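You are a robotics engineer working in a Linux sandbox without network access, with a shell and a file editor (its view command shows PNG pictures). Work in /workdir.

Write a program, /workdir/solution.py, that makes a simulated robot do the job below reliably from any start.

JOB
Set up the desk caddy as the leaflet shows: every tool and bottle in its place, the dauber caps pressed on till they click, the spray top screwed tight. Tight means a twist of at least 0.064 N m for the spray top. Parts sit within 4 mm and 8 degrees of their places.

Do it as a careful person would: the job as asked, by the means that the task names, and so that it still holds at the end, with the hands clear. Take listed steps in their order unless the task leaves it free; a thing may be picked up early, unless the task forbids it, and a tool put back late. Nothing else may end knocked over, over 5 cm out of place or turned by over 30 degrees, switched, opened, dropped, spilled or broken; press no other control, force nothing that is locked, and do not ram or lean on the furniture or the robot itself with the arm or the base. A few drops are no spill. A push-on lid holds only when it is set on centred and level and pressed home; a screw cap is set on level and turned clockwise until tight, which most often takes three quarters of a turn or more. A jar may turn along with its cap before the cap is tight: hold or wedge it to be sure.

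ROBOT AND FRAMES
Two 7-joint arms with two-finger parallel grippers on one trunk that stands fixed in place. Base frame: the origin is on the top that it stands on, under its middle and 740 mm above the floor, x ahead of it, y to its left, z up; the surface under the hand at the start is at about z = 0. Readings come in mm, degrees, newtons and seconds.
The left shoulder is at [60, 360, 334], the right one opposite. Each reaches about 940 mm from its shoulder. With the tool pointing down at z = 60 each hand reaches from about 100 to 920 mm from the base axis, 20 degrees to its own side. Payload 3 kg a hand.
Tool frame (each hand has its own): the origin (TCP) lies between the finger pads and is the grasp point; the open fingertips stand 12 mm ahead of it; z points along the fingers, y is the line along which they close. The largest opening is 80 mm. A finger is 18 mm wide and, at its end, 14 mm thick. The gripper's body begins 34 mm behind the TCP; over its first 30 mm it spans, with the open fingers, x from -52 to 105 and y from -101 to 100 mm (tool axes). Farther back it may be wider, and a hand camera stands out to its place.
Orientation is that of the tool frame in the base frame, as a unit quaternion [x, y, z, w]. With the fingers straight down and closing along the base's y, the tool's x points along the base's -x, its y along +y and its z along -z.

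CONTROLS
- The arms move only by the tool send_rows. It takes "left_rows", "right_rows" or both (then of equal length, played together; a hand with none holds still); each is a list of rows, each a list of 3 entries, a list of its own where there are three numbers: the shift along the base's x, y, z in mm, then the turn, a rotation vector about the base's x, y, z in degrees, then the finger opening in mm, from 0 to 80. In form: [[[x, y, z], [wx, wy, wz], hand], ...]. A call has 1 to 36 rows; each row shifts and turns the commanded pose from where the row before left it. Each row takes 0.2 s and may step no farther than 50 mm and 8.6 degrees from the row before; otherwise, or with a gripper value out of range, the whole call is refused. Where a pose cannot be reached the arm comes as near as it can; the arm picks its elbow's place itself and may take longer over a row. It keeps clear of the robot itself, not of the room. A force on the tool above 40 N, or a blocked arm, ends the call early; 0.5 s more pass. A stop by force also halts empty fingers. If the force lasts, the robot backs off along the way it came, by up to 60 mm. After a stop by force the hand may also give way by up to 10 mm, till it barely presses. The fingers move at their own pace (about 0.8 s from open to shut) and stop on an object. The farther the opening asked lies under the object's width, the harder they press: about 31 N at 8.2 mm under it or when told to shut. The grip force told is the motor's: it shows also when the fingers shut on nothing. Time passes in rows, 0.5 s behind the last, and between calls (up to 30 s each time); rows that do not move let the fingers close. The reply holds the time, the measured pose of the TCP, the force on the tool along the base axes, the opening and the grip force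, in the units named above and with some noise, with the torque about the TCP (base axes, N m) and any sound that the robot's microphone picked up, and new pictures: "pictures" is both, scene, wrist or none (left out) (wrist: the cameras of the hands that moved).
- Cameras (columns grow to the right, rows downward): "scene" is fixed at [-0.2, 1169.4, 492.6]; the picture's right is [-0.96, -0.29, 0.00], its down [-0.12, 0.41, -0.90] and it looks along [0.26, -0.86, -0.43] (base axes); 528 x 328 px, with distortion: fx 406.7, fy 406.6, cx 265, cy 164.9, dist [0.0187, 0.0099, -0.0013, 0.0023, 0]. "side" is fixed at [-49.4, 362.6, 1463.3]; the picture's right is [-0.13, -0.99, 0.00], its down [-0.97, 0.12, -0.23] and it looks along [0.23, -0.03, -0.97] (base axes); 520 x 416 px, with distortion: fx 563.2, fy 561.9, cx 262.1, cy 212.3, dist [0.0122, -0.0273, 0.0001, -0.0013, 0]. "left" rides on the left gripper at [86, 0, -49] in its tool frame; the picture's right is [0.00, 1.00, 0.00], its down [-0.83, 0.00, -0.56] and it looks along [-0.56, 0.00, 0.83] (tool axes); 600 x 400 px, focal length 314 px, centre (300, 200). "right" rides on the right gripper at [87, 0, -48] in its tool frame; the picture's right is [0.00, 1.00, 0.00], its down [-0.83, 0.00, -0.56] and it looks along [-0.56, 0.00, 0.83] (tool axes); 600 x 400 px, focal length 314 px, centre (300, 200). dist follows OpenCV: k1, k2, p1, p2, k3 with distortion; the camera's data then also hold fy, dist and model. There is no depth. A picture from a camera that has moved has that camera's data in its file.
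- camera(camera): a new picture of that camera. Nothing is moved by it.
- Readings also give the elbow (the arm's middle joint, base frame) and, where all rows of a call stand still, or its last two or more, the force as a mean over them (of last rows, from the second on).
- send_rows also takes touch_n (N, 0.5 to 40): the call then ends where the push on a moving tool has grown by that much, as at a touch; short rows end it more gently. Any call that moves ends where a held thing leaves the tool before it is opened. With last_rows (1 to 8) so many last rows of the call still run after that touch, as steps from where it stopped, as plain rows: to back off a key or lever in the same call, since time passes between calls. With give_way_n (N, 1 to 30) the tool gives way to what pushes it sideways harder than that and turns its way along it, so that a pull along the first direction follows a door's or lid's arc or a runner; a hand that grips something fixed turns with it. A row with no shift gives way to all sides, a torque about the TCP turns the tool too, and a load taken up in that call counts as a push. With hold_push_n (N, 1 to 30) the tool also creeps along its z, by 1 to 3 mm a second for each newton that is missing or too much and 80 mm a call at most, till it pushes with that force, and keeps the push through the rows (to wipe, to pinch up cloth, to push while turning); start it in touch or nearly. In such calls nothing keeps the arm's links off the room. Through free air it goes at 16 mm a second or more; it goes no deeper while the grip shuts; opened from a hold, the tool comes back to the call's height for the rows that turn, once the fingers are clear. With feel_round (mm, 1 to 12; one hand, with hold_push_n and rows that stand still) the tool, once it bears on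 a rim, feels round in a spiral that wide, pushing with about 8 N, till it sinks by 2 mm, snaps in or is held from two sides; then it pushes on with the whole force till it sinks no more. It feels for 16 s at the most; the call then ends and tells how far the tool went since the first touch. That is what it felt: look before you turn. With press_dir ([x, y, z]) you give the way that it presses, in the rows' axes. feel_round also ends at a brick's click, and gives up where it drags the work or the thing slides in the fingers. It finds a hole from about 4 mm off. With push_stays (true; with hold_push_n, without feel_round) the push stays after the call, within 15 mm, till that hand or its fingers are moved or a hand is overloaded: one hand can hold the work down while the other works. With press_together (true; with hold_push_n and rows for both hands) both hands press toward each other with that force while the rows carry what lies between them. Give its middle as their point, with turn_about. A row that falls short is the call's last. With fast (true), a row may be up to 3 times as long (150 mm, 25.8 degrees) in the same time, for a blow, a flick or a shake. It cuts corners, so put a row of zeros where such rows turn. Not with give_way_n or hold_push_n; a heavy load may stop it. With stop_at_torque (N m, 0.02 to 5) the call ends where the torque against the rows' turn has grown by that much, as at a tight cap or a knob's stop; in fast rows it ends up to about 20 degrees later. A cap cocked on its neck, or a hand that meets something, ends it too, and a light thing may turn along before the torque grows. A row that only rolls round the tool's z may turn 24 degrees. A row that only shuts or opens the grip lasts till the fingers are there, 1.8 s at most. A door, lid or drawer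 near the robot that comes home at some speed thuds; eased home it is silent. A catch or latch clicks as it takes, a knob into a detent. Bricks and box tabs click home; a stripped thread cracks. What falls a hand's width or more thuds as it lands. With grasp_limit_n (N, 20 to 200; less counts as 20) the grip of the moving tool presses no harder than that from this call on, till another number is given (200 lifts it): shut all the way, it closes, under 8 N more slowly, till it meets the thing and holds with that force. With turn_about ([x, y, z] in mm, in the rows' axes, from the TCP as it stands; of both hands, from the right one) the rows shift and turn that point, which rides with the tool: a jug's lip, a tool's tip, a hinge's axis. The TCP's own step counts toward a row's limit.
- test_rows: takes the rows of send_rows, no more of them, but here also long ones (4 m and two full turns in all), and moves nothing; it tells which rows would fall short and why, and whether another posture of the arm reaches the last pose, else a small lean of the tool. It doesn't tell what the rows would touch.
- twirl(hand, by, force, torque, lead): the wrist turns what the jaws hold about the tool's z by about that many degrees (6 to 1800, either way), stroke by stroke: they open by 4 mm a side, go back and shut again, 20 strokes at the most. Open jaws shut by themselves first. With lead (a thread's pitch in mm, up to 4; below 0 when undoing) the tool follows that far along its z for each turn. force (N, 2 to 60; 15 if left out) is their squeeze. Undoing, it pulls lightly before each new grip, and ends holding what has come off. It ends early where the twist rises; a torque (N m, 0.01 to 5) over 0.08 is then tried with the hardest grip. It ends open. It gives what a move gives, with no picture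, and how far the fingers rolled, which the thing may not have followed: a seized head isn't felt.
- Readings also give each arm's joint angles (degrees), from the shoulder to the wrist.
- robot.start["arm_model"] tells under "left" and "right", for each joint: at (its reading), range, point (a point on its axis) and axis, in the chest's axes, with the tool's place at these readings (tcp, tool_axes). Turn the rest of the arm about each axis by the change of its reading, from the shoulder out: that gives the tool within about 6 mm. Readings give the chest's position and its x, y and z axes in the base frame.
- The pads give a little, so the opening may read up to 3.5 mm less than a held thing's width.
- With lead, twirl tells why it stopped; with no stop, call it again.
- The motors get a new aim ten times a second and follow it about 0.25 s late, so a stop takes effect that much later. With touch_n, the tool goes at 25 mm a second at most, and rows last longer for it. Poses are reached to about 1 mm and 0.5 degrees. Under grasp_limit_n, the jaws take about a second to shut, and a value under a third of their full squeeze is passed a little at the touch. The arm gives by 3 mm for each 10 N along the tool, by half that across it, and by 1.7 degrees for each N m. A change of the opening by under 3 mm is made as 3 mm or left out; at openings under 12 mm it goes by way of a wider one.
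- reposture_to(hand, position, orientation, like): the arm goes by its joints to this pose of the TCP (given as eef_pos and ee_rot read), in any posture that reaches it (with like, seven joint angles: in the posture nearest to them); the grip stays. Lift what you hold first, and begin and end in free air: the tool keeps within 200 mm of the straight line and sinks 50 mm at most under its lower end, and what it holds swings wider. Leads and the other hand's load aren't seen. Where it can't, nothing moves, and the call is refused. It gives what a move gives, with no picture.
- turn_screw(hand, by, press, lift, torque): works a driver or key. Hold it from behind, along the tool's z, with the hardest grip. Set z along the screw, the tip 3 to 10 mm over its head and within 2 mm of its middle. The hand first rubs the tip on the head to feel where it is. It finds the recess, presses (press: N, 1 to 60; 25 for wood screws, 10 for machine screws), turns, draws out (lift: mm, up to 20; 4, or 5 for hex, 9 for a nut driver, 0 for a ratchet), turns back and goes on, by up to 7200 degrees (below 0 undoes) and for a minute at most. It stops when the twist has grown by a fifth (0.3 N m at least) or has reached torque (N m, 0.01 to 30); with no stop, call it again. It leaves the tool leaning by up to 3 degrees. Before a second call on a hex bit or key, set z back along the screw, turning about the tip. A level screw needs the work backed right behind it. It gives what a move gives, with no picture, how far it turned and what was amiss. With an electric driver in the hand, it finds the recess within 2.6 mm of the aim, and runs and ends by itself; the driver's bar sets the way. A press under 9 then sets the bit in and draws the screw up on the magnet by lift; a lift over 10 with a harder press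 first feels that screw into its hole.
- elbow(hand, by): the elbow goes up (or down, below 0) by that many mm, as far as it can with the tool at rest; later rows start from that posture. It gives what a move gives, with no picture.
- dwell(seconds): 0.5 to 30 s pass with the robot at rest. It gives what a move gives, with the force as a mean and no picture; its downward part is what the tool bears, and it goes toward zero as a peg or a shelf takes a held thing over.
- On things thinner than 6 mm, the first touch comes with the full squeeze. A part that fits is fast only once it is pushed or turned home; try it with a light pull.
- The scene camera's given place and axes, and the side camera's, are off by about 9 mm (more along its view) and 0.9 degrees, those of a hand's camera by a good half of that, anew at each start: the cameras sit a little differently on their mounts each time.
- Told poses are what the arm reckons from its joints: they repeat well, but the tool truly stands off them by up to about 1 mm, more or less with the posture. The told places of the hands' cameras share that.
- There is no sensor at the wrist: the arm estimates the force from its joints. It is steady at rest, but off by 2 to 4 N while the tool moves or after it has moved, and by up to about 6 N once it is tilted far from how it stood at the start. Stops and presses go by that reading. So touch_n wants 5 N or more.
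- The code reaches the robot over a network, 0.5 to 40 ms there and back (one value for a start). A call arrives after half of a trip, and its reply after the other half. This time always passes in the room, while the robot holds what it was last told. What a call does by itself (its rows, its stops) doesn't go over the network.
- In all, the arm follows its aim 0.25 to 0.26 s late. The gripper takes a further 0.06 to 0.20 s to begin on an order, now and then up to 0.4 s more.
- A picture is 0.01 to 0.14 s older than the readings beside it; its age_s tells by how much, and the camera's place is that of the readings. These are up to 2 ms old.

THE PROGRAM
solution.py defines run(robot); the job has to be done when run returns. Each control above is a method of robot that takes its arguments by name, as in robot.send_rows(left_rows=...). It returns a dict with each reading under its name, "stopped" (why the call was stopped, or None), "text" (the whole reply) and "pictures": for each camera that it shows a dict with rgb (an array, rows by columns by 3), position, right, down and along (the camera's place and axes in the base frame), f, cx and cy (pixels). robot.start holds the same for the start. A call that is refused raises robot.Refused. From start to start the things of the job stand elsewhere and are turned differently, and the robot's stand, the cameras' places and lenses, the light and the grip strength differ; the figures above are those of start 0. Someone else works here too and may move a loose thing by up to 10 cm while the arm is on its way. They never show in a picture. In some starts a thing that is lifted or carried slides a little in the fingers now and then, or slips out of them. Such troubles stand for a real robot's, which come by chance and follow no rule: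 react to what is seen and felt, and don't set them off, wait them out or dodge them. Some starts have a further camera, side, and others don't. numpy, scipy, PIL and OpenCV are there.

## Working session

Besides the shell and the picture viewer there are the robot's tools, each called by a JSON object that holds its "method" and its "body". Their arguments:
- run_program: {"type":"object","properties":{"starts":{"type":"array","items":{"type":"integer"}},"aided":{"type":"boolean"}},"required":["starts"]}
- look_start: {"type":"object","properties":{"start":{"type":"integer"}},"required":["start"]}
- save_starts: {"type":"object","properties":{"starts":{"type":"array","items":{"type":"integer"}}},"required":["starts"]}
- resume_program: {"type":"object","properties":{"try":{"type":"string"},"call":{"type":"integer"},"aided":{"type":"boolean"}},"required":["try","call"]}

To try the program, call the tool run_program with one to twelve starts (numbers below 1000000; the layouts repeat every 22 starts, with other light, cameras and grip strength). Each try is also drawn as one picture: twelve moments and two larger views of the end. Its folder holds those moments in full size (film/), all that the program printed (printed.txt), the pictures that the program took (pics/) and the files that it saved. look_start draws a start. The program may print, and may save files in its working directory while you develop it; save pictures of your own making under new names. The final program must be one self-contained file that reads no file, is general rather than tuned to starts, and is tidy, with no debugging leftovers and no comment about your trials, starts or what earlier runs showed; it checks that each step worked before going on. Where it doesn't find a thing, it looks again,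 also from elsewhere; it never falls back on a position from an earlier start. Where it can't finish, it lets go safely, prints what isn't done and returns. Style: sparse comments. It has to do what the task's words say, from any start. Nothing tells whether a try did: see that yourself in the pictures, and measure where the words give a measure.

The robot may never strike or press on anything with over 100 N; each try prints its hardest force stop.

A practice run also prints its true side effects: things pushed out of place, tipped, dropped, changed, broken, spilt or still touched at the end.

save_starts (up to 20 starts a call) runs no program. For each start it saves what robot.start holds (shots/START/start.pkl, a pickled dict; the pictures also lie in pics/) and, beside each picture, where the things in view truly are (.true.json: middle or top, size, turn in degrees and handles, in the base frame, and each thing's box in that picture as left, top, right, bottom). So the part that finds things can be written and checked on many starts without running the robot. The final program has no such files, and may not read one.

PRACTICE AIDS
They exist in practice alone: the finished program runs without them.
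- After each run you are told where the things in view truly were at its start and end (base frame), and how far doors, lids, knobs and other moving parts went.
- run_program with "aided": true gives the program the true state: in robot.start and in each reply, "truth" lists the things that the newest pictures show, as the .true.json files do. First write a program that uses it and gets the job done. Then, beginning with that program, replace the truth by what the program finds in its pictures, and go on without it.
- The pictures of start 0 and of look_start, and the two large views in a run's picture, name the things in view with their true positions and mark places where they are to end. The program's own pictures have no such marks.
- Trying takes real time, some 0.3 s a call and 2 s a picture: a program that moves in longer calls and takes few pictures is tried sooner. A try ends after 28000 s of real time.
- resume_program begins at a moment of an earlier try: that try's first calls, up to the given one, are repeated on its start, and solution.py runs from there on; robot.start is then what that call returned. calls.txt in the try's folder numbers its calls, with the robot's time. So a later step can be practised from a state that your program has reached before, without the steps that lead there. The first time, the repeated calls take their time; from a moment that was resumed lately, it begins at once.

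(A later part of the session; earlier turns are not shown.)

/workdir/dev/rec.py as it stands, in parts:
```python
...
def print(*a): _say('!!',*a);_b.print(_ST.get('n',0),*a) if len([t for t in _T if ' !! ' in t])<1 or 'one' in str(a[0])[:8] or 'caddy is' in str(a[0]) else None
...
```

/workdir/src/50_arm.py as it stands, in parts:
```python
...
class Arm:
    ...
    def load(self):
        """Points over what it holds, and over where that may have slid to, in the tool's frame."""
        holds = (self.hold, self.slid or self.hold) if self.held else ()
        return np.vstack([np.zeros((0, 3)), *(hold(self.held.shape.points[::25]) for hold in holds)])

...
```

{"method": "run_program", "body": {"starts": [642,643,644,645,646,647]}}

```text
start 642: the program ran to its end; ended at 1868 s after 1185 calls; force stops 0; side effects: none; picture: runs/056_start642/film.png
truly, at the start (base frame, mm): desk caddy middle [316.0, 223.0, 15.0], turned -90.0 degrees; spotted cup middle [463.0, 13.0, 39.0], turned -94.0 degrees; dome brush middle [189.0, 138.0, 28.0], turned 103.0 degrees; caddy divider middle [479.0, 223.0, 44.0], turned -87.0 degrees; pocket ruler middle [222.0, 528.0, 16.0], turned 147.0 degrees; paper creaser middle [301.0, 489.0, 17.0], turned 147.0 degrees; black dauber middle [100.0, -56.0, 39.0], turned 172.0 degrees; teal dauber middle [182.0, 291.0, 39.0], turned -96.0 degrees; pink dauber middle [473.0, -98.0, 39.0], turned -145.0 degrees; spritz bottle middle [312.0, -48.0, 40.0], turned -140.0 degrees; mini mister middle [371.0, -79.0, 41.0], turned -130.0 degrees; stamp scrubber middle [228.0, -126.0, 31.0], turned 159.0 degrees; mop brush middle [180.0, 546.0, 20.0], turned 147.0 degrees; glue pen middle [267.0, 516.0, 20.0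], turned 147.0 degrees; detail brush middle [335.0, 458.0, 19.0], turned 147.0 degrees; dauber cap middle [354.0, 22.0, 10.0], turned 134.0 degrees
truly, at the end (base frame, mm): desk caddy middle [316.0, 223.0, 15.0], turned -90.0 degrees; spotted cup middle [353.0, 327.0, 45.0], turned -89.0 degrees; dome brush middle [274.0, 333.0, 34.0], turned -167.0 degrees; caddy divider middle [317.0, 243.0, 46.0], turned 0.0 degrees; pocket ruler middle [256.0, 275.0, 81.0], turned -90.0 degrees; paper creaser middle [292.0, 276.0, 71.0], turned -90.0 degrees; black dauber middle [358.0, 207.0, 45.0], turned 142.0 degrees; teal dauber middle [359.0, 157.0, 45.0], turned -111.0 degrees; pink dauber middle [358.0, 106.0, 45.0], turned -144.0 degrees; spritz bottle middle [277.0, 207.0, 46.0], turned 63.0 degrees; mini mister middle [277.0, 157.0, 47.0], turned 94.0 degrees; stamp scrubber middle [276.0, 108.0, 37.0], turned -6.0 degrees; mop brush middle [367.0, 307.0, 94.0], turned -65.0 degrees; glue pen middle [341.0, 306.0, 73.0], turned 141.0 degrees; detail brush middle [353.0, 329.0, 85.0], turned 133.0 degrees; dauber cap middle [358.0, 207.0, 80.0], turned 165.0 degrees
The caddy is set up.

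start 643: the program ran to its end; ended at 1405 s after 832 calls; force stops 0; side effects: none; picture: runs/056_start643/film.png
truly, at the start (base frame, mm): desk caddy middle [318.0, 140.0, 15.0], turned -92.0 degrees; spotted cup middle [116.0, 183.0, 39.0], turned -43.0 degrees; dome brush middle [330.0, -67.0, 28.0], turned -20.0 degrees; caddy divider middle [443.0, 90.0, 44.0], turned -92.0 degrees; pocket ruler middle [304.0, 433.0, 16.0], turned 177.0 degrees; paper creaser middle [392.0, 439.0, 17.0], turned 177.0 degrees; black dauber middle [328.0, -181.0, 39.0], turned 2.0 degrees; teal dauber middle [424.0, -80.0, 39.0], turned -75.0 degrees; pink dauber middle [614.0, -106.0, 39.0], turned 57.0 degrees; spritz bottle middle [195.0, 30.0, 40.0], turned 127.0 degrees; mini mister middle [497.0, -153.0, 41.0], turned -14.0 degrees; stamp scrubber middle [164.0, -221.0, 31.0], turned -81.0 degrees; mop brush middle [259.0, 428.0, 20.0], turned 177.0 degrees; glue pen middle [350.0, 445.0, 20.0], turned 177.0 degrees; detail brush middle [437.0, 429.0, 19.0], turned 177.0 degrees; dauber cap middle [363.0, -238.0, 10.0], turned -39.0 degrees
truly, at the end (base frame, mm): desk caddy middle [319.0, 142.0, 15.0], turned -93.0 degrees; spotted cup middle [362.0, 244.0, 45.0], turned -93.0 degrees; dome brush middle [282.0, 253.0, 34.0], turned 171.0 degrees; caddy divider middle [321.0, 162.0, 46.0], turned 177.0 degrees; pocket ruler middle [262.0, 197.0, 81.0], turned -93.0 degrees; paper creaser middle [298.0, 195.0, 71.0], turned -93.0 degrees; black dauber middle [361.0, 124.0, 45.0], turned -105.0 degrees; teal dauber middle [357.0, 74.0, 45.0], turned -71.0 degrees; pink dauber middle [354.0, 23.0, 45.0], turned 135.0 degrees; spritz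 bottle middle [279.0, 127.0, 46.0], turned -104.0 degrees; mini mister middle [276.0, 79.0, 47.0], turned -18.0 degrees; stamp scrubber middle [273.0, 28.0, 37.0], turned 110.0 degrees; mop brush middle [374.0, 222.0, 94.0], turned 84.0 degrees; glue pen middle [348.0, 224.0, 73.0], turned 72.0 degrees; detail brush middle [362.0, 247.0, 85.0], turned 127.0 degrees; dauber cap middle [357.0, 74.0, 80.0], turned -25.0 degrees
The caddy is set up.

start 644: the program ran to its end; ended at 1493 s after 857 calls; force stops 0; side effects: none; picture: runs/056_start644/film.png
truly, at the start (base frame, mm): desk caddy middle [308.0, 228.0, 15.0], turned -104.0 degrees; spotted cup middle [482.0, 303.0, 39.0], turned -110.0 degrees; dome brush middle [237.0, -10.0, 28.0], turned -140.0 degrees; caddy divider middle [458.0, 160.0, 44.0], turned -90.0 degrees; pocket ruler middle [378.0, 537.0, 16.0], turned 172.0 degrees; paper creaser middle [467.0, 534.0, 17.0], turned 172.0 degrees; black dauber middle [510.0, 171.0, 39.0], turned 178.0 degrees; teal dauber middle [250.0, -108.0, 39.0], turned 5.0 degrees; pink dauber middle [397.0, -86.0, 39.0], turned 16.0 degrees; spritz bottle middle [554.0, -20.0, 40.0], turned -118.0 degrees; mini mister middle [331.0, -21.0, 41.0], turned -166.0 degrees; stamp scrubber middle [633.0, -75.0, 31.0], turned -97.0 degrees; mop brush middle [333.0, 537.0, 20.0], turned 172.0 degrees; glue pen middle [425.0, 544.0, 20.0], turned 172.0 degrees; detail brush middle [511.0, 520.0, 19.0], turned 172.0 degrees; dauber cap middle [31.0, 133.0, 10.0], turned -87.0 degrees
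truly, at the end (base frame, mm): desk caddy middle [308.0, 230.0, 15.0], turned -105.0 degrees; spotted cup middle [370.0, 322.0, 45.0], turned -104.0 degrees; dome brush middle [294.0, 346.0, 34.0], turned -34.0 degrees; caddy divider middle [313.0, 249.0, 46.0], turned -15.0 degrees; pocket ruler middle [261.0, 295.0, 81.0], turned -105.0 degrees; paper creaser middle [299.0, 286.0, 71.0], turned -105.0 degrees; black dauber middle [345.0, 204.0, 45.0], turned -124.0 degrees; teal dauber middle [332.0, 154.0, 45.0], turned 176.0 degrees; pink dauber middle [321.0, 107.0, 45.0], turned 60.0 degrees; spritz bottle middle [265.0, 225.0, 46.0], turned 67.0 degrees; mini mister middle [253.0, 177.0, 47.0], turned -165.0 degrees; stamp scrubber middle [240.0, 128.0, 37.0], turned -82.0 degrees; mop brush middle [379.0, 300.0, 94.0], turned 32.0 degrees; glue pen middle [353.0, 305.0, 73.0], turned 138.0 degrees; detail brush middle [371.0, 324.0, 85.0], turned 129.0 degrees; dauber cap middle [345.0, 204.0, 80.0], turned -101.0 degrees
The caddy is set up.

start 645: the program ran to its end; ended at 1431 s after 845 calls; force stops 0; side effects: none; picture: runs/056_start645/film.png
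truly, at the start (base frame, mm): desk caddy middle [329.0, 39.0, 15.0], turned -95.0 degrees; spotted cup middle [485.0, 165.0, 39.0], turned -105.0 degrees; dome brush middle [146.0, -172.0, 28.0], turned 178.0 degrees; caddy divider middle [467.0, 21.0, 44.0], turned -87.0 degrees; pocket ruler middle [305.0, 352.0, 16.0], turned 169.0 degrees; paper creaser middle [393.0, 345.0, 17.0], turned 169.0 degrees; black dauber middle [478.0, -377.0, 39.0], turned -170.0 degrees; teal dauber middle [377.0, -177.0, 39.0], turned 176.0 degrees; pink dauber middle [422.0, -333.0, 39.0], turned -7.0 degrees; spritz bottle middle [149.0, -1.0, 40.0], turned 169.0 degrees; mini mister middle [393.0, -267.0, 41.0], turned 113.0 degrees; stamp scrubber middle [439.0, -211.0, 31.0], turned -48.0 degrees; mop brush middle [259.0, 353.0, 20.0], turned 169.0 degrees; glue pen middle [352.0, 357.0, 20.0], turned 169.0 degrees; detail brush middle [436.0, 329.0, 19.0], turned 169.0 degrees; dauber cap middle [153.0, 90.0, 10.0], turned 124.0 degrees
truly, at the end (base frame, mm): desk caddy middle [330.0, 37.0, 15.0], turned -95.0 degrees; spotted cup middle [375.0, 138.0, 45.0], turned -95.0 degrees; dome brush middle [297.0, 148.0, 34.0], turned -156.0 degrees; caddy divider middle [332.0, 57.0, 46.0], turned -5.0 degrees; pocket ruler middle [274.0, 94.0, 81.0], turned -95.0 degrees; paper creaser middle [310.0, 91.0, 71.0], turned -95.0 degrees; black dauber middle [370.0, 18.0, 45.0], turned -161.0 degrees; teal dauber middle [365.0, -33.0, 45.0], turned 177.0 degrees; pink dauber middle [362.0, -83.0, 45.0], turned -12.0 degrees; spritz bottle middle [288.0, 24.0, 46.0], turned -32.0 degrees; mini mister middle [284.0, -25.0, 47.0], turned 122.0 degrees; stamp scrubber middle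 [279.0, -74.0, 37.0], turned -83.0 degrees; mop brush middle [387.0, 117.0, 94.0], turned -66.0 degrees; glue pen middle [361.0, 118.0, 73.0], turned 118.0 degrees; detail brush middle [375.0, 140.0, 85.0], turned 122.0 degrees; dauber cap middle [370.0, 18.0, 80.0], turned 133.0 degrees
The caddy is set up.

start 646: the program ran to its end; ended at 1900 s after 1361 calls; force stops 0; side effects: none; picture: runs/056_start646/film.png
truly, at the start (base frame, mm): desk caddy middle [308.0, -70.0, 15.0], turned -90.0 degrees; spotted cup middle [468.0, 65.0, 39.0], turned -137.0 degrees; dome brush middle [272.0, -314.0, 28.0], turned 155.0 degrees; caddy divider middle [478.0, -177.0, 44.0], turned -81.0 degrees; pocket ruler middle [189.0, 203.0, 16.0], turned 176.0 degrees; paper creaser middle [278.0, 207.0, 17.0], turned 176.0 degrees; black dauber middle [594.0, -400.0, 39.0], turned 40.0 degrees; teal dauber middle [502.0, -312.0, 39.0], turned -61.0 degrees; pink dauber middle [295.0, -438.0, 39.0], turned 33.0 degrees; spritz bottle middle [402.0, -256.0, 40.0], turned 66.0 degrees; mini mister middle [300.0, -248.0, 41.0], turned 122.0 degrees; stamp scrubber middle [229.0, -406.0, 31.0], turned -123.0 degrees; mop brush middle [144.0, 198.0, 20.0], turned 176.0 degrees; glue pen middle [235.0, 214.0, 20.0], turned 176.0 degrees; detail brush middle [322.0, 196.0, 19.0], turned 176.0 degrees; dauber cap middle [162.0, -115.0, 10.0], turned 85.0 degrees
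truly, at the end (base frame, mm): desk caddy middle [308.0, -72.0, 15.0], turned -90.0 degrees; spotted cup middle [344.0, 33.0, 45.0], turned -89.0 degrees; dome brush middle [265.0, 37.0, 34.0], turned -161.0 degrees; caddy divider middle [307.0, -51.0, 46.0], turned 0.0 degrees; pocket ruler middle [245.0, -20.0, 81.0], turned -90.0 degrees; paper creaser middle [283.0, -19.0, 71.0], turned -90.0 degrees; black dauber middle [349.0, -87.0, 45.0], turned 144.0 degrees; teal dauber middle [350.0, -138.0, 45.0], turned -62.0 degrees; pink dauber middle [350.0, -187.0, 45.0], turned -146.0 degrees; spritz bottle middle [267.0, -87.0, 46.0], turned 161.0 degrees; mini mister middle [267.0, -138.0, 47.0], turned 123.0 degrees; stamp scrubber middle [268.0, -188.0, 37.0], turned 86.0 degrees; mop brush middle [358.0, 12.0, 94.0], turned 79.0 degrees; glue pen middle [331.0, 12.0, 73.0], turned 91.0 degrees; detail brush middle [343.0, 36.0, 85.0], turned 128.0 degrees; dauber cap middle [349.0, -87.0, 80.0], turned 85.0 degrees
The caddy is set up.

start 647: the program ran to its end; ended at 2036 s after 1107 calls; force stops 0; side effects: none; picture: runs/056_start647/film.png
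truly, at the start (base frame, mm): desk caddy middle [308.0, 230.0, 15.0], turned -90.0 degrees; spotted cup middle [603.0, 489.0, 39.0], turned -107.0 degrees; dome brush middle [450.0, 229.0, 28.0], turned 142.0 degrees; caddy divider middle [442.0, 61.0, 44.0], turned -106.0 degrees; pocket ruler middle [346.0, 522.0, 16.0], turned 163.0 degrees; paper creaser middle [433.0, 506.0, 17.0], turned 163.0 degrees; black dauber middle [341.0, 32.0, 39.0], turned -20.0 degrees; teal dauber middle [453.0, -82.0, 39.0], turned 22.0 degrees; pink dauber middle [151.0, -168.0, 39.0], turned 25.0 degrees; spritz bottle middle [155.0, 119.0, 40.0], turned -62.0 degrees; mini mister middle [254.0, 21.0, 41.0], turned -61.0 degrees; stamp scrubber middle [297.0, -70.0, 31.0], turned -82.0 degrees; mop brush middle [301.0, 528.0, 20.0], turned 163.0 degrees; glue pen middle [393.0, 522.0, 20.0], turned 163.0 degrees; detail brush middle [474.0, 485.0, 19.0], turned 163.0 degrees; dauber cap middle [169.0, -97.0, 10.0], turned -63.0 degrees
truly, at the end (base frame, mm): desk caddy middle [308.0, 230.0, 15.0], turned -90.0 degrees; spotted cup middle [345.0, 334.0, 45.0], turned -90.0 degrees; dome brush middle [265.0, 338.0, 34.0], turned 71.0 degrees; caddy divider middle [309.0, 250.0, 46.0], turned -180.0 degrees; pocket ruler middle [249.0, 281.0, 81.0], turned -90.0 degrees; paper creaser middle [284.0, 281.0, 71.0], turned -90.0 degrees; black dauber middle [348.0, 56.0, 33.0], turned 6.0 degrees; teal dauber middle [351.0, 164.0, 45.0], turned 52.0 degrees; pink dauber middle [351.0, 113.0, 45.0], turned -125.0 degrees; spritz bottle middle [268.0, 214.0, 46.0], turned 85.0 degrees; mini mister middle [268.0, 164.0, 47.0], turned -62.0 degrees; stamp scrubber middle [269.0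, 113.0, 37.0], turned 37.0 degrees; mop brush middle [358.0, 314.0, 94.0], turned 70.0 degrees; glue pen middle [332.0, 314.0, 73.0], turned 120.0 degrees; detail brush middle [345.0, 336.0, 85.0], turned 132.0 degrees; dauber cap middle [351.0, 164.0, 80.0], turned -62.0 degrees
black dauber: it slipped out of the right hand
black dauber: the black dauber is nowhere to be seen
black dauber: the black dauber is nowhere to be seen
black dauber: the black dauber is nowhere to be seen
black dauber: the black dauber is nowhere to be seen
Not done: black dauber, first cap
```

```bash
cd /workdir && python - <<'E'
import glob,json,cv2,numpy as np
d='runs/056_start647/pics/'
X=np.array([348,56,33.]);out=[]
for f in sorted(glob.glob(d+'*.json'),key=lambda f:int(f.split('/')[-1].split('_')[0])):
    c=json.load(open(f))
    if 'position' not in c: print(f,c.keys());break
    v=X-np.array(c['position']);z=v@np.array(c['along'])
    if z<30: continue
    u=c['cx']+c['f']*(v@np.array(c['right']))/z;w=c['cy']+c['f']*(v@np.array(c['down']))/z
    if 20<u<580 and 20<w<380: out.append((f.split('/')[-1][:-5],u,w,z))
print([(o[0],int(o[3])) for o in out])
sel=[o for o in out if 80<int(o[0].split('_')[0])][:24]
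tiles=[]
for n,u,w,z in sel:
    im=cv2.imread(d+n+'.png');s=min(3,z/130)
    im=cv2.resize(im,None,fx=s,fy=s,interpolation=cv2.INTER_CUBIC);t=cv2.getRectSubPix(im,(280,280),(u*s,w*s))
    cv2.putText(t,n,(2,14),0,0.5,(0,0,255));tiles.append(t)
while len(tiles)%6: tiles.append(tiles[0]*0)
cv2.imwrite('view/a.png',np.vstack([np.hstack(tiles[i:i+6]) for i in range(0,len(tiles),6)]))
E
```

```text
[('000_scene', 1146), ('000_side', 1058), ('012_left', 374), ('015_left', 374), ('017_left', 386), ('020_left', 387), ('036_right', 375), ('039_right', 387), ('041_right', 387), ('082_left', 248), ('088_left', 204), ('098_right', 130), ('102_right', 129), ('108_left', 474), ('118_left', 217), ('134_right', 147), ('138_right', 147), ('146_right', 241), ('149_right', 315), ('153_right', 372), ('166_left', 354), ('171_left', 386), ('173_left', 387), ('185_right', 359), ('187_right', 346), ('189_right', 387), ('205_left', 236), ('208_left', 298), ('212_left', 406), ('215_left', 240), ('219_left', 271), ('222_left', 416), ('234_left', 359), ('236_left', 345), ('238_left', 388), ('240_left', 387), ('257_right', 387), ('259_right', 387), ('272_left', 240), ('275_left', 301), ('279_left', 406), ('331_left', 99), ('336_left', 97), ('350_left', 109), ('373_left', 190), ('377_left', 174), ('414_left', 317), ('419_left', 301), ('428_right', 151), ('432_right', 151), ('450_right', 139), ('454_right', 136), ('499_right', 240), ('737_left', 445), ('780_left', 253), ('812_left', 321), ('853_right', 340), ('879_right', 318), ('881_right', 422), ('884_right', 330), ('913_left', 484), ('916_left', 319), ('963_right', 455), ('965_right', 490), ('968_right', 430), ('985_left', 499), ('988_left', 428), ('995_right', 258), ('1001_right', 284), ('1012_right', 242), ('1015_right', 242), ('1018_right', 276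), ('1021_right', 409), ('1038_left', 387), ('1040_left', 388), ('1053_right', 357), ('1055_right', 388), ('1057_right', 387), ('1069_right', 247), ('1072_right', 316), ('1075_right', 381), ('1079_right', 237), ('1082_right', 303), ('1085_right', 409), ('1088_right', 300), ('1091_right', 188), ('1094_right', 154), ('1097_right', 241), ('1100_right', 282), ('1103_right', 431), ('1118_left', 358), ('1120_left', 387), ('1122_left', 388), ('1136_right', 358), ('1138_right', 387), ('1152_left', 245), ('1155_left', 306), ('1158_left', 387), ('1161_left', 301), ('1168_left', 243)]
```

View /workdir/view/a.png

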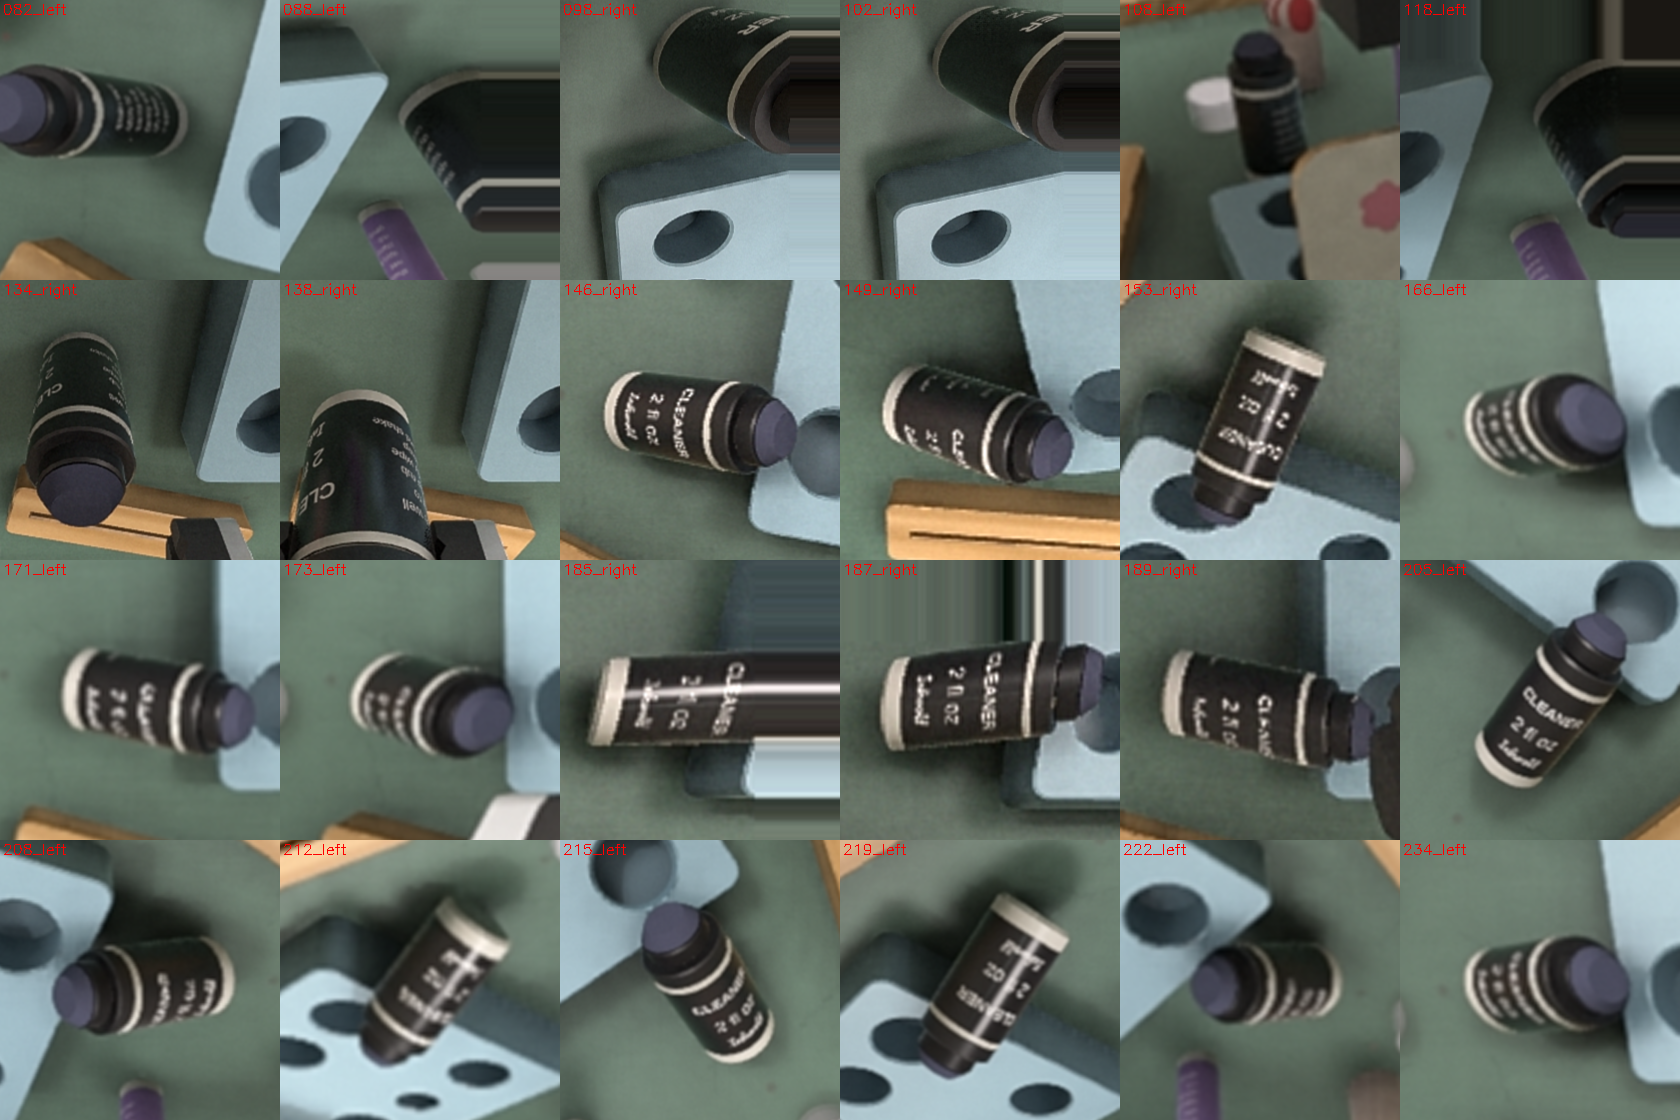

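```bash
cd /workdir && sed -n 1,157p src/30_vision.py; sed -n 190,327p src/30_vision.py
```

```text
# ---------------------------------------------------------------- vision

TABLE_RGB = np.array([111.0, 136.0, 120.0])
LEVELS = 40
# what a pixel is coded as if it shows nothing of use, or is too bright for two or all of the camera's channels
BLIND, BLUE_GLARE, WHITE_GLARE = range(LEVELS ** 3, LEVELS ** 3 + 3)
DICE = np.random.default_rng(1)
# the ends of edges of an open finger's dark pad, and the way to their lighter side
PAD_EDGES = np.array([[(9, 49.3, -3), (9, 49.3, 7), (0, 1, 0)], [(7, 48.6, -5), (-6, 48.6, -5), (0, 1, 0)],
                      [(9, 42.5, 10), (9, 47.5, 10), (0, 0, 1)]])


def tints(rgb):
    level = np.log((rgb + 8) / (TABLE_RGB + 8))
    return np.stack([level[..., 0] - level[..., 1], level[..., 2] - level[..., 1], level.mean(-1)], -1)


def colour_table(leeway):
    """For each quantised colour, how much more it looks like each of COLOURS than like the table or anything."""
    steps = 400 * ((np.arange(LEVELS) + 0.5) / LEVELS) ** 2
    seen = tints(np.stack(np.meshgrid(steps, steps, steps, indexing="ij"), -1).reshape(-1, 3))
    like = []
    for model in COLOURS.values():
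        spread = np.zeros((3, 3))
        spread[np.tril_indices(3)] = model[3:]
        spread = np.linalg.cholesky(spread @ spread.T + np.diag(leeway) ** 2 * bool(like))
        off = np.linalg.solve(spread, (seen - model[:3]).T)
        like.append((1 + (off ** 2).sum(0) / 8) ** -5.5 / np.linalg.det(spread))
    like = np.array(like).T
    odds = like / (like + like[:, :1] * (np.arange(len(COLOURS)) > 0) + 12)
    odds[:, 0] = like[:, 0] / (like[:, 0] + 12)
    odds = np.c_[odds, 1 - odds[:, 0]]
    glares = ((), ("blue", "any"), ("blue", "white", "cream", "ivory", "frost", "steel", "chrome", "any"))
    return np.vstack([odds, *(0.85 * np.isin(list(COLOUR), names) for names in glares)]).astype(np.float32)


LIKENESS, LENIENT = colour_table((0, 0, 0)), colour_table((0.03, 0.03, 0.25))


class Camera:
    def __init__(self):
        self.error, self.tables = Pose(), []

    def balance(self, rgb):
        """Evens out cast and exposure by the desk's green. The first pictures settle the cast."""
        pixels = cv2.resize(rgb, None, fx=0.2, fy=0.2, interpolation=cv2.INTER_AREA).reshape(-1, 3).astype(float)
        settled = len(self.tables) >= 6
        tint, table = tints(pixels), np.median(self.tables, 0) if settled else TABLE_RGB
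        for within in (0.045,) if settled else (0.14, 0.07, 0.05):
            green = (norm(tint[:, :2] - tints(table)[:2]) < within) & (abs(tint[:, 2]) < 0.9)
            if green.mean() > 0.04:
                seen = np.percentile(pixels[green], 60, axis=0)
                table = table * seen.sum() / table.sum() if settled else seen
        if not settled:
            self.tables.append(table)
        return rgb * (TABLE_RGB / table).astype(np.float32)


class View:
    def __init__(self, picture, camera, screens=()):
        rgb, self.camera = np.ascontiguousarray(picture["rgb"]), camera
        self.f, self.middle = picture["f"], np.array([picture["cx"], picture["cy"]]) - 0.5
        if "dist" in picture:
            K = np.array([[self.f, 0, self.middle[0]], [0, picture["fy"], self.middle[1]], [0, 0, 1]])
            rgb = cv2.undistort(rgb, K, np.asarray(picture["dist"], float))
        axes = np.array([picture["right"], picture["down"], picture["along"]], float).T
        self.told = Pose(picture["position"], Rotation.from_matrix(axes).as_matrix())
        self.rgb = rgb
        level = np.sqrt(cv2.GaussianBlur(camera.balance(rgb), (0, 0), 0.7) / 400)
        self.code = (np.minimum(level * LEVELS, LEVELS - 1).astype(int) @ [LEVELS ** 2, LEVELS, 1]).astype(np.uint16)
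        red, green, blue = np.moveaxis(cv2.GaussianBlur(rgb, (0, 0), 0.7), -1, 0)
        glare = (green > 240) & (blue > 250)
        self.code[glare] = np.where(red[glare] > 238, WHITE_GLARE, BLUE_GLARE)
        self.code[[0, -1]] = self.code[:, [0, -1]] = BLIND
        self.code = self.without(*screens).code

    def without(self, *screens, edge=9):
        """The same view, blind wherever one of these clouds of points shows."""
        view = copy.copy(self)
        view.code = self.code.copy()
        for points in screens:
            uv, depth = self.project(points)
            if (depth > 5).any():
                hull = cv2.convexHull(uv[depth > 5].astype(np.int32))
                cv2.fillConvexPoly(view.code, hull, BLIND)
                cv2.polylines(view.code, [hull], True, BLIND, edge)
        return view

    @property
    def pose(self):
        return self.told @ self.camera.error

    def flatten(self, local):
        depth = local[..., 2]
        return local[..., :2] * (self.f / np.maximum(depth, 1e-3))[..., None] + self.middle, depth

    def project(self, points):
        return self.flatten(self.pose.inv()(points))

    def sample(self, image, uv):
        rows, columns = image.shape
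        return image[np.clip(uv[..., 1] + 0.5, 0, rows - 1).astype(int),
                     np.clip(uv[..., 0] + 0.5, 0, columns - 1).astype(int)]

    def codes(self, uv):
        return self.sample(self.code, uv)


def match(shape, p, R, views, count=160):
    """How well poses fit the pictures: the right colours within the outline, and not around it."""
    P, N, C = (v[:count] for v in shape.skin)
    H, n1, n2, tint = (v[:count] for v in shape.halo)
    total, weight = np.zeros(len(p)), np.zeros(len(p))
    for view in views:
        camera = view.pose
        uv, depth = view.project(p + R @ shape.centre)
        slack = shape.reach * view.f / np.maximum(depth, 1)
        k = np.flatnonzero((depth > 10) & (abs(uv - view.middle) < view.middle + slack[:, None]).all(1))
        axes = (R[k].transpose(0, 2, 1) @ camera.R).astype(np.float32)
        origin = ((p[k] - camera.p) @ camera.R).astype(np.float32)[:, None]
        eye = np.einsum("nji,nj->ni", R[k], camera.p - p[k])
        far = norm(eye - shape.centre)[:, None]

        def share(points, heed, *colours):
            code = view.codes(view.flatten(points.astype(np.float32) @ axes + origin)[0])
            shown, like = heed * (code != BLIND), np.max([LIKENESS[code, c] for c in colours], 0)
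            return (like * shown).sum(1) / (shown.sum(1) + 1e-6), shown.sum(1) / (heed.sum(1) + 1e-6)

        facing = np.maximum(eye @ N.T - (N * P).sum(1), 0) / far
        glossy = DOWNCAST[shape.colour] != shape.colour
        inside, shown = share(P, facing, as_seen(C, facing, R[k, 2] @ N.T, (camera.p - p[k])[:, 2:] / far) if glossy else C)
        limb = (eye @ n1.T - (n1 * H).sum(1) + 3) * (eye @ n2.T - (n2 * H).sum(1) + 3) < 0.06 * far ** 2
        around, _ = share(H, limb, tint, shape.colour)
        heed = shown ** 2 * (300 / np.maximum(far[:, 0], 150))
        total[k] += heed * (inside - 0.7 * around)
        weight[k] += heed
    return total / (weight + 0.1)


def shake(pose, frame, x):
    """Copies of a pose, each shifted and turned by a row of x in the axes of frame."""
    turns = frame.R @ rotmat(x[:, 3:]) @ frame.R.T
    return frame.p + x[:, :3] @ frame.R.T + turns @ (pose.p - frame.p), turns @ pose.R


def polish(shape, pose, views, sigma, frame=None, rounds=5, count=120):
    frame = frame or Pose(pose(shape.centre))
    best, sigma = np.zeros(6), np.asarray(sigma, float)
    for level in 0.62 ** np.arange(rounds):
        x = best + level * sigma * DICE.normal(size=(count, 6)) * (np.arange(count) > 0)[:, None]
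        score = match(shape, *shake(pose, frame, x), views)
        score -= 0.004 * ((x / np.maximum(sigma, 1e-6)) ** 2).sum(1)
        best = x[np.argsort(-score)[:3 if level > 0.3 else 8]].mean(0)
    p, R = shake(pose, frame, best[None])
    return Pose(p[0], R[0]), match(shape, p, R, views, 400)[0]


                found.append((score, pose))
                other = norm(p + R @ shape.centre - pose(shape.centre)) > 0.6 * np.sort(shape.size)[1] + 5
                other |= turning & ((R * pose.R).sum((1, 2)) < 1.5)
                other[0] = False
                p, R = p[other], R[other]
    return sorted(found, key=lambda f: -f[0])


def outline(shape, pose, view, hidden=None):
    """The edges of a shape that a view shows: points, their outward image normals, and the colours on both sides."""
    P, T, n1, n2, c1, c2, bulging = shape.edges
    ray = unit(pose.inv()(view.pose.p) - P)
    f1, f2 = (n1 * ray).sum(1), (n2 * ray).sum(1)
    painted, up = c1 != c2, pose.R[2]
    c1, c2 = as_seen(c1, f1, n1 @ up, ray @ up), as_seen(c2, f2, n2 @ up, ray @ up)
    limb = bulging & (f1 * f2 < 0)
    crease = (np.minimum(f1, f2) > 0.15) & (painted | ((n1 * n2).sum(1) < 0.6))
    k = np.flatnonzero((limb | crease) & (abs((T * ray).sum(1)) < 0.97))
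    path = P[k, None] + ray[k, None] * np.geomspace(1.5, 2 * shape.reach, 14)[:, None]
    k = k[~shape.holds(path, -0.25).any(1)]
    if hidden:
        k = k[~hidden(pose(P[k]), view.pose.p)]
    P, T, ray, n1, n2, limb = P[k], T[k], ray[k], n1[k], n2[k], limb[k]
    across = unit(np.cross(T, ray))
    away = np.where(limb[:, None], n1 + n2, (n2 - n1) * np.where(bulging[k], 1, -1)[:, None])
    flat = norm(away) < 1e-3
    away[flat] = UP
    across *= np.where((across * away).sum(1) < 0, -1, 1)[:, None]
    first = ~limb | (f1[k] > 0)
    inner = np.where(first, c1[k], c2[k])
    outer = np.where(limb, np.where(first, c2[k], c1[k]), c2[k])
    outer[limb & (outer != COLOUR["shade"])] = -1
    uv = view.project(pose(P))[0]
    along = unit(view.project(pose(P + 0.1 * T))[0] - uv)
    normal = along[:, ::-1] * (-1, 1)
    normal *= np.sign(((view.project(pose(P + 0.1 * across))[0] - uv) * normal).sum(1))[:, None]
    shown = (view.codes(uv + 4 * normal) != BLIND) & (view.codes(uv - 4 * normal) != BLIND)
    return pose(P)[shown], normal[shown], inner[shown], outer[shown]


def find_edges(view, uv, normal, inner, outer, reach):
    """Offset along each normal to the likeliest edge within reach pixels, and its clarity."""
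    s = np.arange(-np.ceil(reach) - 3, np.ceil(reach) + 3.1, 0.5)
    line = uv[:, None] + s[:, None] * normal[:, None]
    profile = 0
    for side in (-1.2, 0, 1.2):
        at = (line + side * normal[:, None, ::-1] * (-1, 1)).astype(np.float32)
        profile = profile + cv2.remap(view.rgb, at[..., 0], at[..., 1], cv2.INTER_LINEAR).astype(np.float32) / 3
    profile = ndimage.gaussian_filter1d(profile, 1.2, axis=1)
    slope = profile[:, 7:-5] - profile[:, 5:-7]
    slope = norm(slope - 0.6 * slope.mean(2, keepdims=True)) / np.sqrt(profile[:, 6:-6].mean(2) + 30)
    code = view.codes(line)
    own = LENIENT[code, inner[:, None]]
    beyond = np.where((outer >= 0)[:, None], LENIENT[code, outer[:, None]], 1 - own)
    clarity = slope / (slope + 0.6) * (0.3 + 0.7 * own[:, 1:-11]) * (0.3 + 0.7 * beyond[:, 11:-1])
    s = s[6:-6]
    peak = np.zeros_like(slope, bool)
    peak[:, 1:-1] = (slope[:, 1:-1] >= slope[:, :-2]) & (slope[:, 1:-1] > slope[:, 2:]) & (slope[:, 1:-1] > 0.2)
    k = np.clip((peak * clarity * np.exp(-0.7 * (s / reach) ** 2)).argmax(1), 1, len(s) - 2)
    i = np.arange(len(k))
    before, top, after = slope[i, k - 1], slope[i, k], slope[i, k + 1]
    return s[k] + 0.25 * (before - after) / np.minimum(before - 2 * top + after, -1e-6), (peak * clarity)[i, k]


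def image_pull(view, uv, depth, normal):
    """How many pixels points move along their image normals for each mm along the camera's axes."""
    return np.c_[normal * view.f, -(normal * (uv - view.middle)).sum(1)] / depth[:, None]


def place_by_fingers(views):
    """Finds a camera's place on the hand from where the open fingers' dark pads meet their light shells."""
    grey = np.median([view.rgb.mean(2) for view in views], 0).astype(np.float32)
    view, s, edges = views[0], np.arange(-8, 8.1, 0.25), (*PAD_EDGES, *PAD_EDGES * (1, -1, 1))
    seen = np.array([[view.tool(np.linspace(start, end, 3) + side * lighter) for start, end, lighter in edges]
                     for side in (-1.2, 1.2)]).reshape(2, -1, 3)
    shifts = np.mgrid[-18:18.1, -18:18.1, -33:33.1:1.5].reshape(3, -1).T
    uv = view.flatten((view.told.inv()(seen)[:, None] - shifts[:, None]) @ view.camera.error.R)[0]
    dark, light = view.sample(np.log(cv2.GaussianBlur(grey, (0, 0), 1.5) + 10), uv)
    view.camera.error = Pose(shifts[np.minimum(light - dark, 0.9).sum(1).argmax()], view.camera.error.R)
    for _ in range(3):
        A, b = [], []
        for start, end, lighter in edges:
            uv, depth = view.project(view.tool(np.linspace(start, end, 15)))
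            normal = unit(uv[-1] - uv[0])[::-1] * (-1, 1)
            normal *= np.sign(normal @ (view.project(view.tool(start + lighter))[0] - uv[0]))
            shown = uv[:, 1] < len(grey) - 4
            if shown.sum() < 6:
                continue
            uv, depth = uv[shown], depth[shown]
            at = (uv[:, None] + s[:, None] * normal).astype(np.float32)
            profile = cv2.remap(grey, at[..., 0], at[..., 1], cv2.INTER_LINEAR, borderMode=cv2.BORDER_REPLICATE).mean(0)
            slope = ndimage.gaussian_filter1d(profile, 4, order=1)
            weight = np.maximum(slope - 0.7 * slope.max(), 0)
            A.append(image_pull(view, uv, depth, np.tile(normal, (len(uv), 1))).mean(0))
            b.append(weight @ s / (weight.sum() + 1e-9))
        view.camera.error = view.camera.error @ Pose(-np.linalg.lstsq(A, b, rcond=None)[0])


def fit(shape, pose, views, sigma, frame=None, hidden=None, slack=2.5, cameras=()):
    """Pose that lays the shape's edges on those in the pictures, and the share of them that it finds there.

    sigma: how far it may be off, along and about the axes of frame; slack: the first error allowed for, in mm.
    The way that the given cameras are turned on their mounts is fitted along with it."""
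    frame = frame or Pose(pose(shape.centre))
    local, errors = frame.inv() @ pose, [camera.error for camera in cameras]
    prior = 1 / np.maximum(np.r_[sigma, (0.02, 0.02, 0.02, 0.5, 0.5, 0.5) * len(cameras)], 1e-4) ** 2
    x, support = np.zeros(len(prior)), 0.0
    for level in np.geomspace(slack, 0.4, 3 + int(slack > 1.6) + int(slack > 5)):
        A, b, w, reaches = [], [], [], []
        for view in views:
            P, normal, inner, outer = outline(shape, pose, view, hidden)
            if len(P) < 6:
                continue
            uv, depth = view.project(P)
            reach = max(2.0, level * view.f / np.median(depth) + 1)
            offset, clarity = find_edges(view, uv, normal, inner, outer, reach)
            g = image_pull(view, uv, depth, normal)
            pull = g @ view.pose.R.T @ frame.R
            rows = [pull, np.radians(np.cross((P - frame.p) @ frame.R - x[:3], pull))]
            for camera in cameras:
                rows += [v * (camera is view.camera) for v in (-g, -np.radians(np.cross(view.pose.inv()(P), g)))]
            A.append(np.hstack(rows))
            b.append(offset)
            w.append(clarity)
            reaches.append(np.full(len(P), reach))
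        if not A:
            break
        A, b, w, reaches = (np.concatenate(v) for v in (A, b, w, reaches))
        step = np.zeros(len(x))
        for share in (0.8, 0.5, 0.35, 0.3, 0.3):
            heed = 0.6 * w / (1 + ((b - A @ step) / (share * reaches)) ** 2) ** 2
            step = np.linalg.solve(A.T @ (heed[:, None] * A) + np.diag(prior), A.T @ (heed * b) - prior * x)
        x += step
        pose = frame.nudged(x) @ local
        for k, camera in enumerate(cameras):
            camera.error = errors[k].nudged(x[6 + 6 * k:])
        support = np.mean((abs(b - A @ step) < 1.2) & (w > 0.08))
    return pose, support
```

```bash
cd /workdir && sed -n 84,236p src/50_arm.py; cat runs/056_start647/pics/146_right.json; ls runs/056_start647/pics | grep png | sort -n | head -70 | tr '\n' ' '
```

```text
class Arm:
    def __init__(self, name, robot, readings):
        self.name, self.robot, self.readings = name, robot, readings
        self.chain = Chain(robot.start["arm_model"][name], np.array(robot.start["chest position"]))
        self.camera, self.opening = Camera(), 80.0
        self.held = self.hold = self.meant = self.taken = self.slid = None
        self.heard, self.trail, self.refused, self.balks = "", [], [], 0
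        self.side = np.sign(self.chain.shoulder[1])
        self.berth, self.far_berth = (self.station_towards(bearing * self.side) for bearing in (70, 150))

    def station_towards(self, bearing):
        tool = Pose(self.chain.shoulder * (1, 1, 0) + rz(bearing) @ (420, 0, 380), tool_axes(bearing))
        return Station(0.0, tool, self.chain.postures(tool.p[None], tool.R[None])[0][0, 0], 0.0)

    def reading(self, name):
        return np.array(self.readings[f"{self.name}_{name}"], float)

    @property
    def pose(self):
        return Pose(self.reading("eef_pos"), Rotation.from_quat(self.reading("ee_rot")).as_matrix())

    @property
    def posture(self):
        return self.reading("joint angles")

    @property
    def width(self):
        return float(self.reading("width"))

    def at(self, station):
        return norm(self.pose.p - station.tool.p) < 30

    @property
    def parked(self):
        return self.at(self.berth) or self.at(self.far_berth)

    def load(self):
        """Points over what it holds, and over where that may have slid to, in the tool's frame."""
        holds = (self.hold, self.slid or self.hold) if self.held else ()
        return np.vstack([np.zeros((0, 3)), *(hold(self.held.shape.points[::25]) for hold in holds)])

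    def cloud(self, *widths):
        """Points over the hand and its load, with the fingers at each of these widths."""
        return np.vstack([PALM_CLOUD, *map(finger_cloud, set(map(round, widths))), self.load()]).astype(np.float32)

    def screens(self):
        """The corners of each box that the hand is made of."""
        boxes = np.vstack([PALM, finger_boxes(self.width)])
        return [self.pose(list(product(*box.T))) for box in boxes]

    def link_screens(self):
        """Points round each ball of the arm's links."""
        balls = self.chain.balls(self.posture[None])[0]
        return [ball + 0.85 * radius * ROUND for ball, radius in zip(balls, LINK_BALLS[:, 4])]

    def sees(self, point):
        x, y, z = (self.pose @ EYE).inv()(point)
        return abs(x) < 0.55 * z and abs(y) < 0.85 * z

    def ask(self, control, **arguments):
        try:
            return getattr(self.robot, control)(**arguments)
        except self.robot.Refused as refusal:
            raise NoWay(f"the {self.name} arm refuses: {refusal}") from None

    def call(self, control, **arguments):
        reply = self.ask(control, **arguments)
        self.readings.update(reply)
        self.heard += str(reply.get("heard", ""))
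        if self.held:
            self.held.pose = self.pose @ self.hold
        return reply

    def rows(self, start, pose, mm, degrees=8.0):
        n = steps_between(start, pose, mm, degrees)
        return [[((pose.p - start.p) / n).tolist(), (rotvec(pose.R @ start.R.T) / n).tolist(), self.opening]] * n

    def still(self, count):
        return [[[0, 0, 0], [0, 0, 0], self.opening]] * count

    def send(self, rows, pictures=None, **options):
        for first in range(0, len(rows), 36):
            wanted = {"pictures": pictures} if pictures and first + 36 >= len(rows) else {}
            reply = self.call("send_rows", **{f"{self.name}_rows": rows[first:first + 36]}, **wanted, **options)
            if reply["stopped"]:
                break
        self.mind_load(reply)
        return reply

    def mind_load(self, reply):
        if self.held and "left the tool" in (reply["stopped"] or ""):
            raise Dropped(self)

    def can_glide(self, *path):
        rows = [row for a, b in zip([self.pose, *path], path) for row in self.rows(a, b, 900, 90)]
        return "fall short" not in self.ask("test_rows", **{f"{self.name}_rows": rows})["text"]

    def ceiling(self, limit):
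        """The height to which the robot lets the hand rise straight up."""
        heights = np.arange(self.pose.p[2] + 25, limit, 25)[::-1]
        return next((z + 1 for z in heights if self.can_glide(self.pose.at_height(z))), 0)

    def glide(self, *path, mm=40.0, opening=None, look=False):
        """Moves through free air, with a new opening after the first leg; gives the camera's view there if asked."""
        rows = []
        for a, b in zip([self.pose, *path], path):
            rows += self.rows(a, b, mm)
            self.trail.append((a, None))
            self.opening = self.opening if opening is None else opening
        reply = self.send(rows + self.still(2 * look), "wrist" if look else None)
        if reply["stopped"]:
            raise Bump(self)
        if path and norm(self.pose.p - path[-1].p) > 8:
            raise NoWay(f"the {self.name} hand falls short")
        return self.view(reply) if look else None

    def retrace(self):
        """Goes back along its trail."""
        for by_rows, stops in groupby(self.trail[::-1], lambda stop: stop[1] is None):
            if by_rows:
                self.glide(*(tool for tool, _ in stops))
            elif not all(self.swing(*stop, piecemeal=True) for stop in stops):
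                raise NoWay(f"the {self.name} hand can't go back")

    def look(self):
        return self.glide(look=True)

    def view(self, reply):
        fingers = [self.pose((FINGER_OUTLINE + (0, self.width / 2, 0)) * (1, side, 1)) for side in (-1, 1)]
        view = View(reply["pictures"][self.name], self.camera, fingers)
        view.tool = self.pose
        return view

    def feel(self, *legs, force=8.0):
        """Goes to each (pose, mm a row) till it touches something; tells whether it did."""
        starts = [self.pose, *(pose for pose, _ in legs)]
        rows = [row for start, (pose, mm) in zip(starts, legs) for row in self.rows(start, pose, mm, 2)]
        return bool(self.send(rows + self.still(1), touch_n=force)["stopped"])

    @property
    def push(self):
        return self.reading("contact_force")[2]

    def bear(self, force, turn=0.0, **options):
        """Turns about the vertical, and sinks or rises by what brings its push nearer to this force."""
        sink = np.clip(0.08 * (force - self.push), -2, 1.5)
        if self.send([[[0, 0, -sink / 2], [0, 0, turn / 2], self.opening]] * 2, **options)["stopped"]:
            raise Bump(self)

    def set_fingers(self, opening):
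        self.opening = float(np.clip(opening, 0, 80))
        self.send(self.still(1))

{"position": [360.8, 87.0, 274.3], "right": [-0.186, 0.9825, 0.0055], "down": [0.9793, 0.1859, -0.0799], "along": [-0.0795, -0.0095, -0.9968], "f": 314.5, "cx": 300.0, "cy": 200.0, "age_s": 0.054}000_left.png 000_right.png 000_scene.png 000_side.png 007_left.png 010_left.png 012_left.png 015_left.png 017_left.png 020_left.png 022_left.png 025_left.png 028_right.png 031_right.png 034_right.png 036_right.png 039_right.png 041_right.png 044_right.png 046_right.png 054_right.png 065_right.png 082_left.png 088_left.png 098_right.png 102_right.png 108_left.png 118_left.png 130_right.png 134_right.png 138_right.png 146_right.png 149_right.png 153_right.png 162_left.png 164_left.png 166_left.png 169_left.png 171_left.png 173_left.png 175_left.png 177_left.png 181_right.png 183_right.png 185_right.png 187_right.png 189_right.png 191_right.png 194_right.png 196_right.png 205_left.png 208_left.png 212_left.png 215_left.png 219_left.png 222_left.png 230_left.png 232_left.png 234_left.png 236_left.png 238_left.png 240_left.png 243_left.png 245_left.png 248_right.png 250_right.png 252_right.png 254_right.png 257_right.png 259_right.png 
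```

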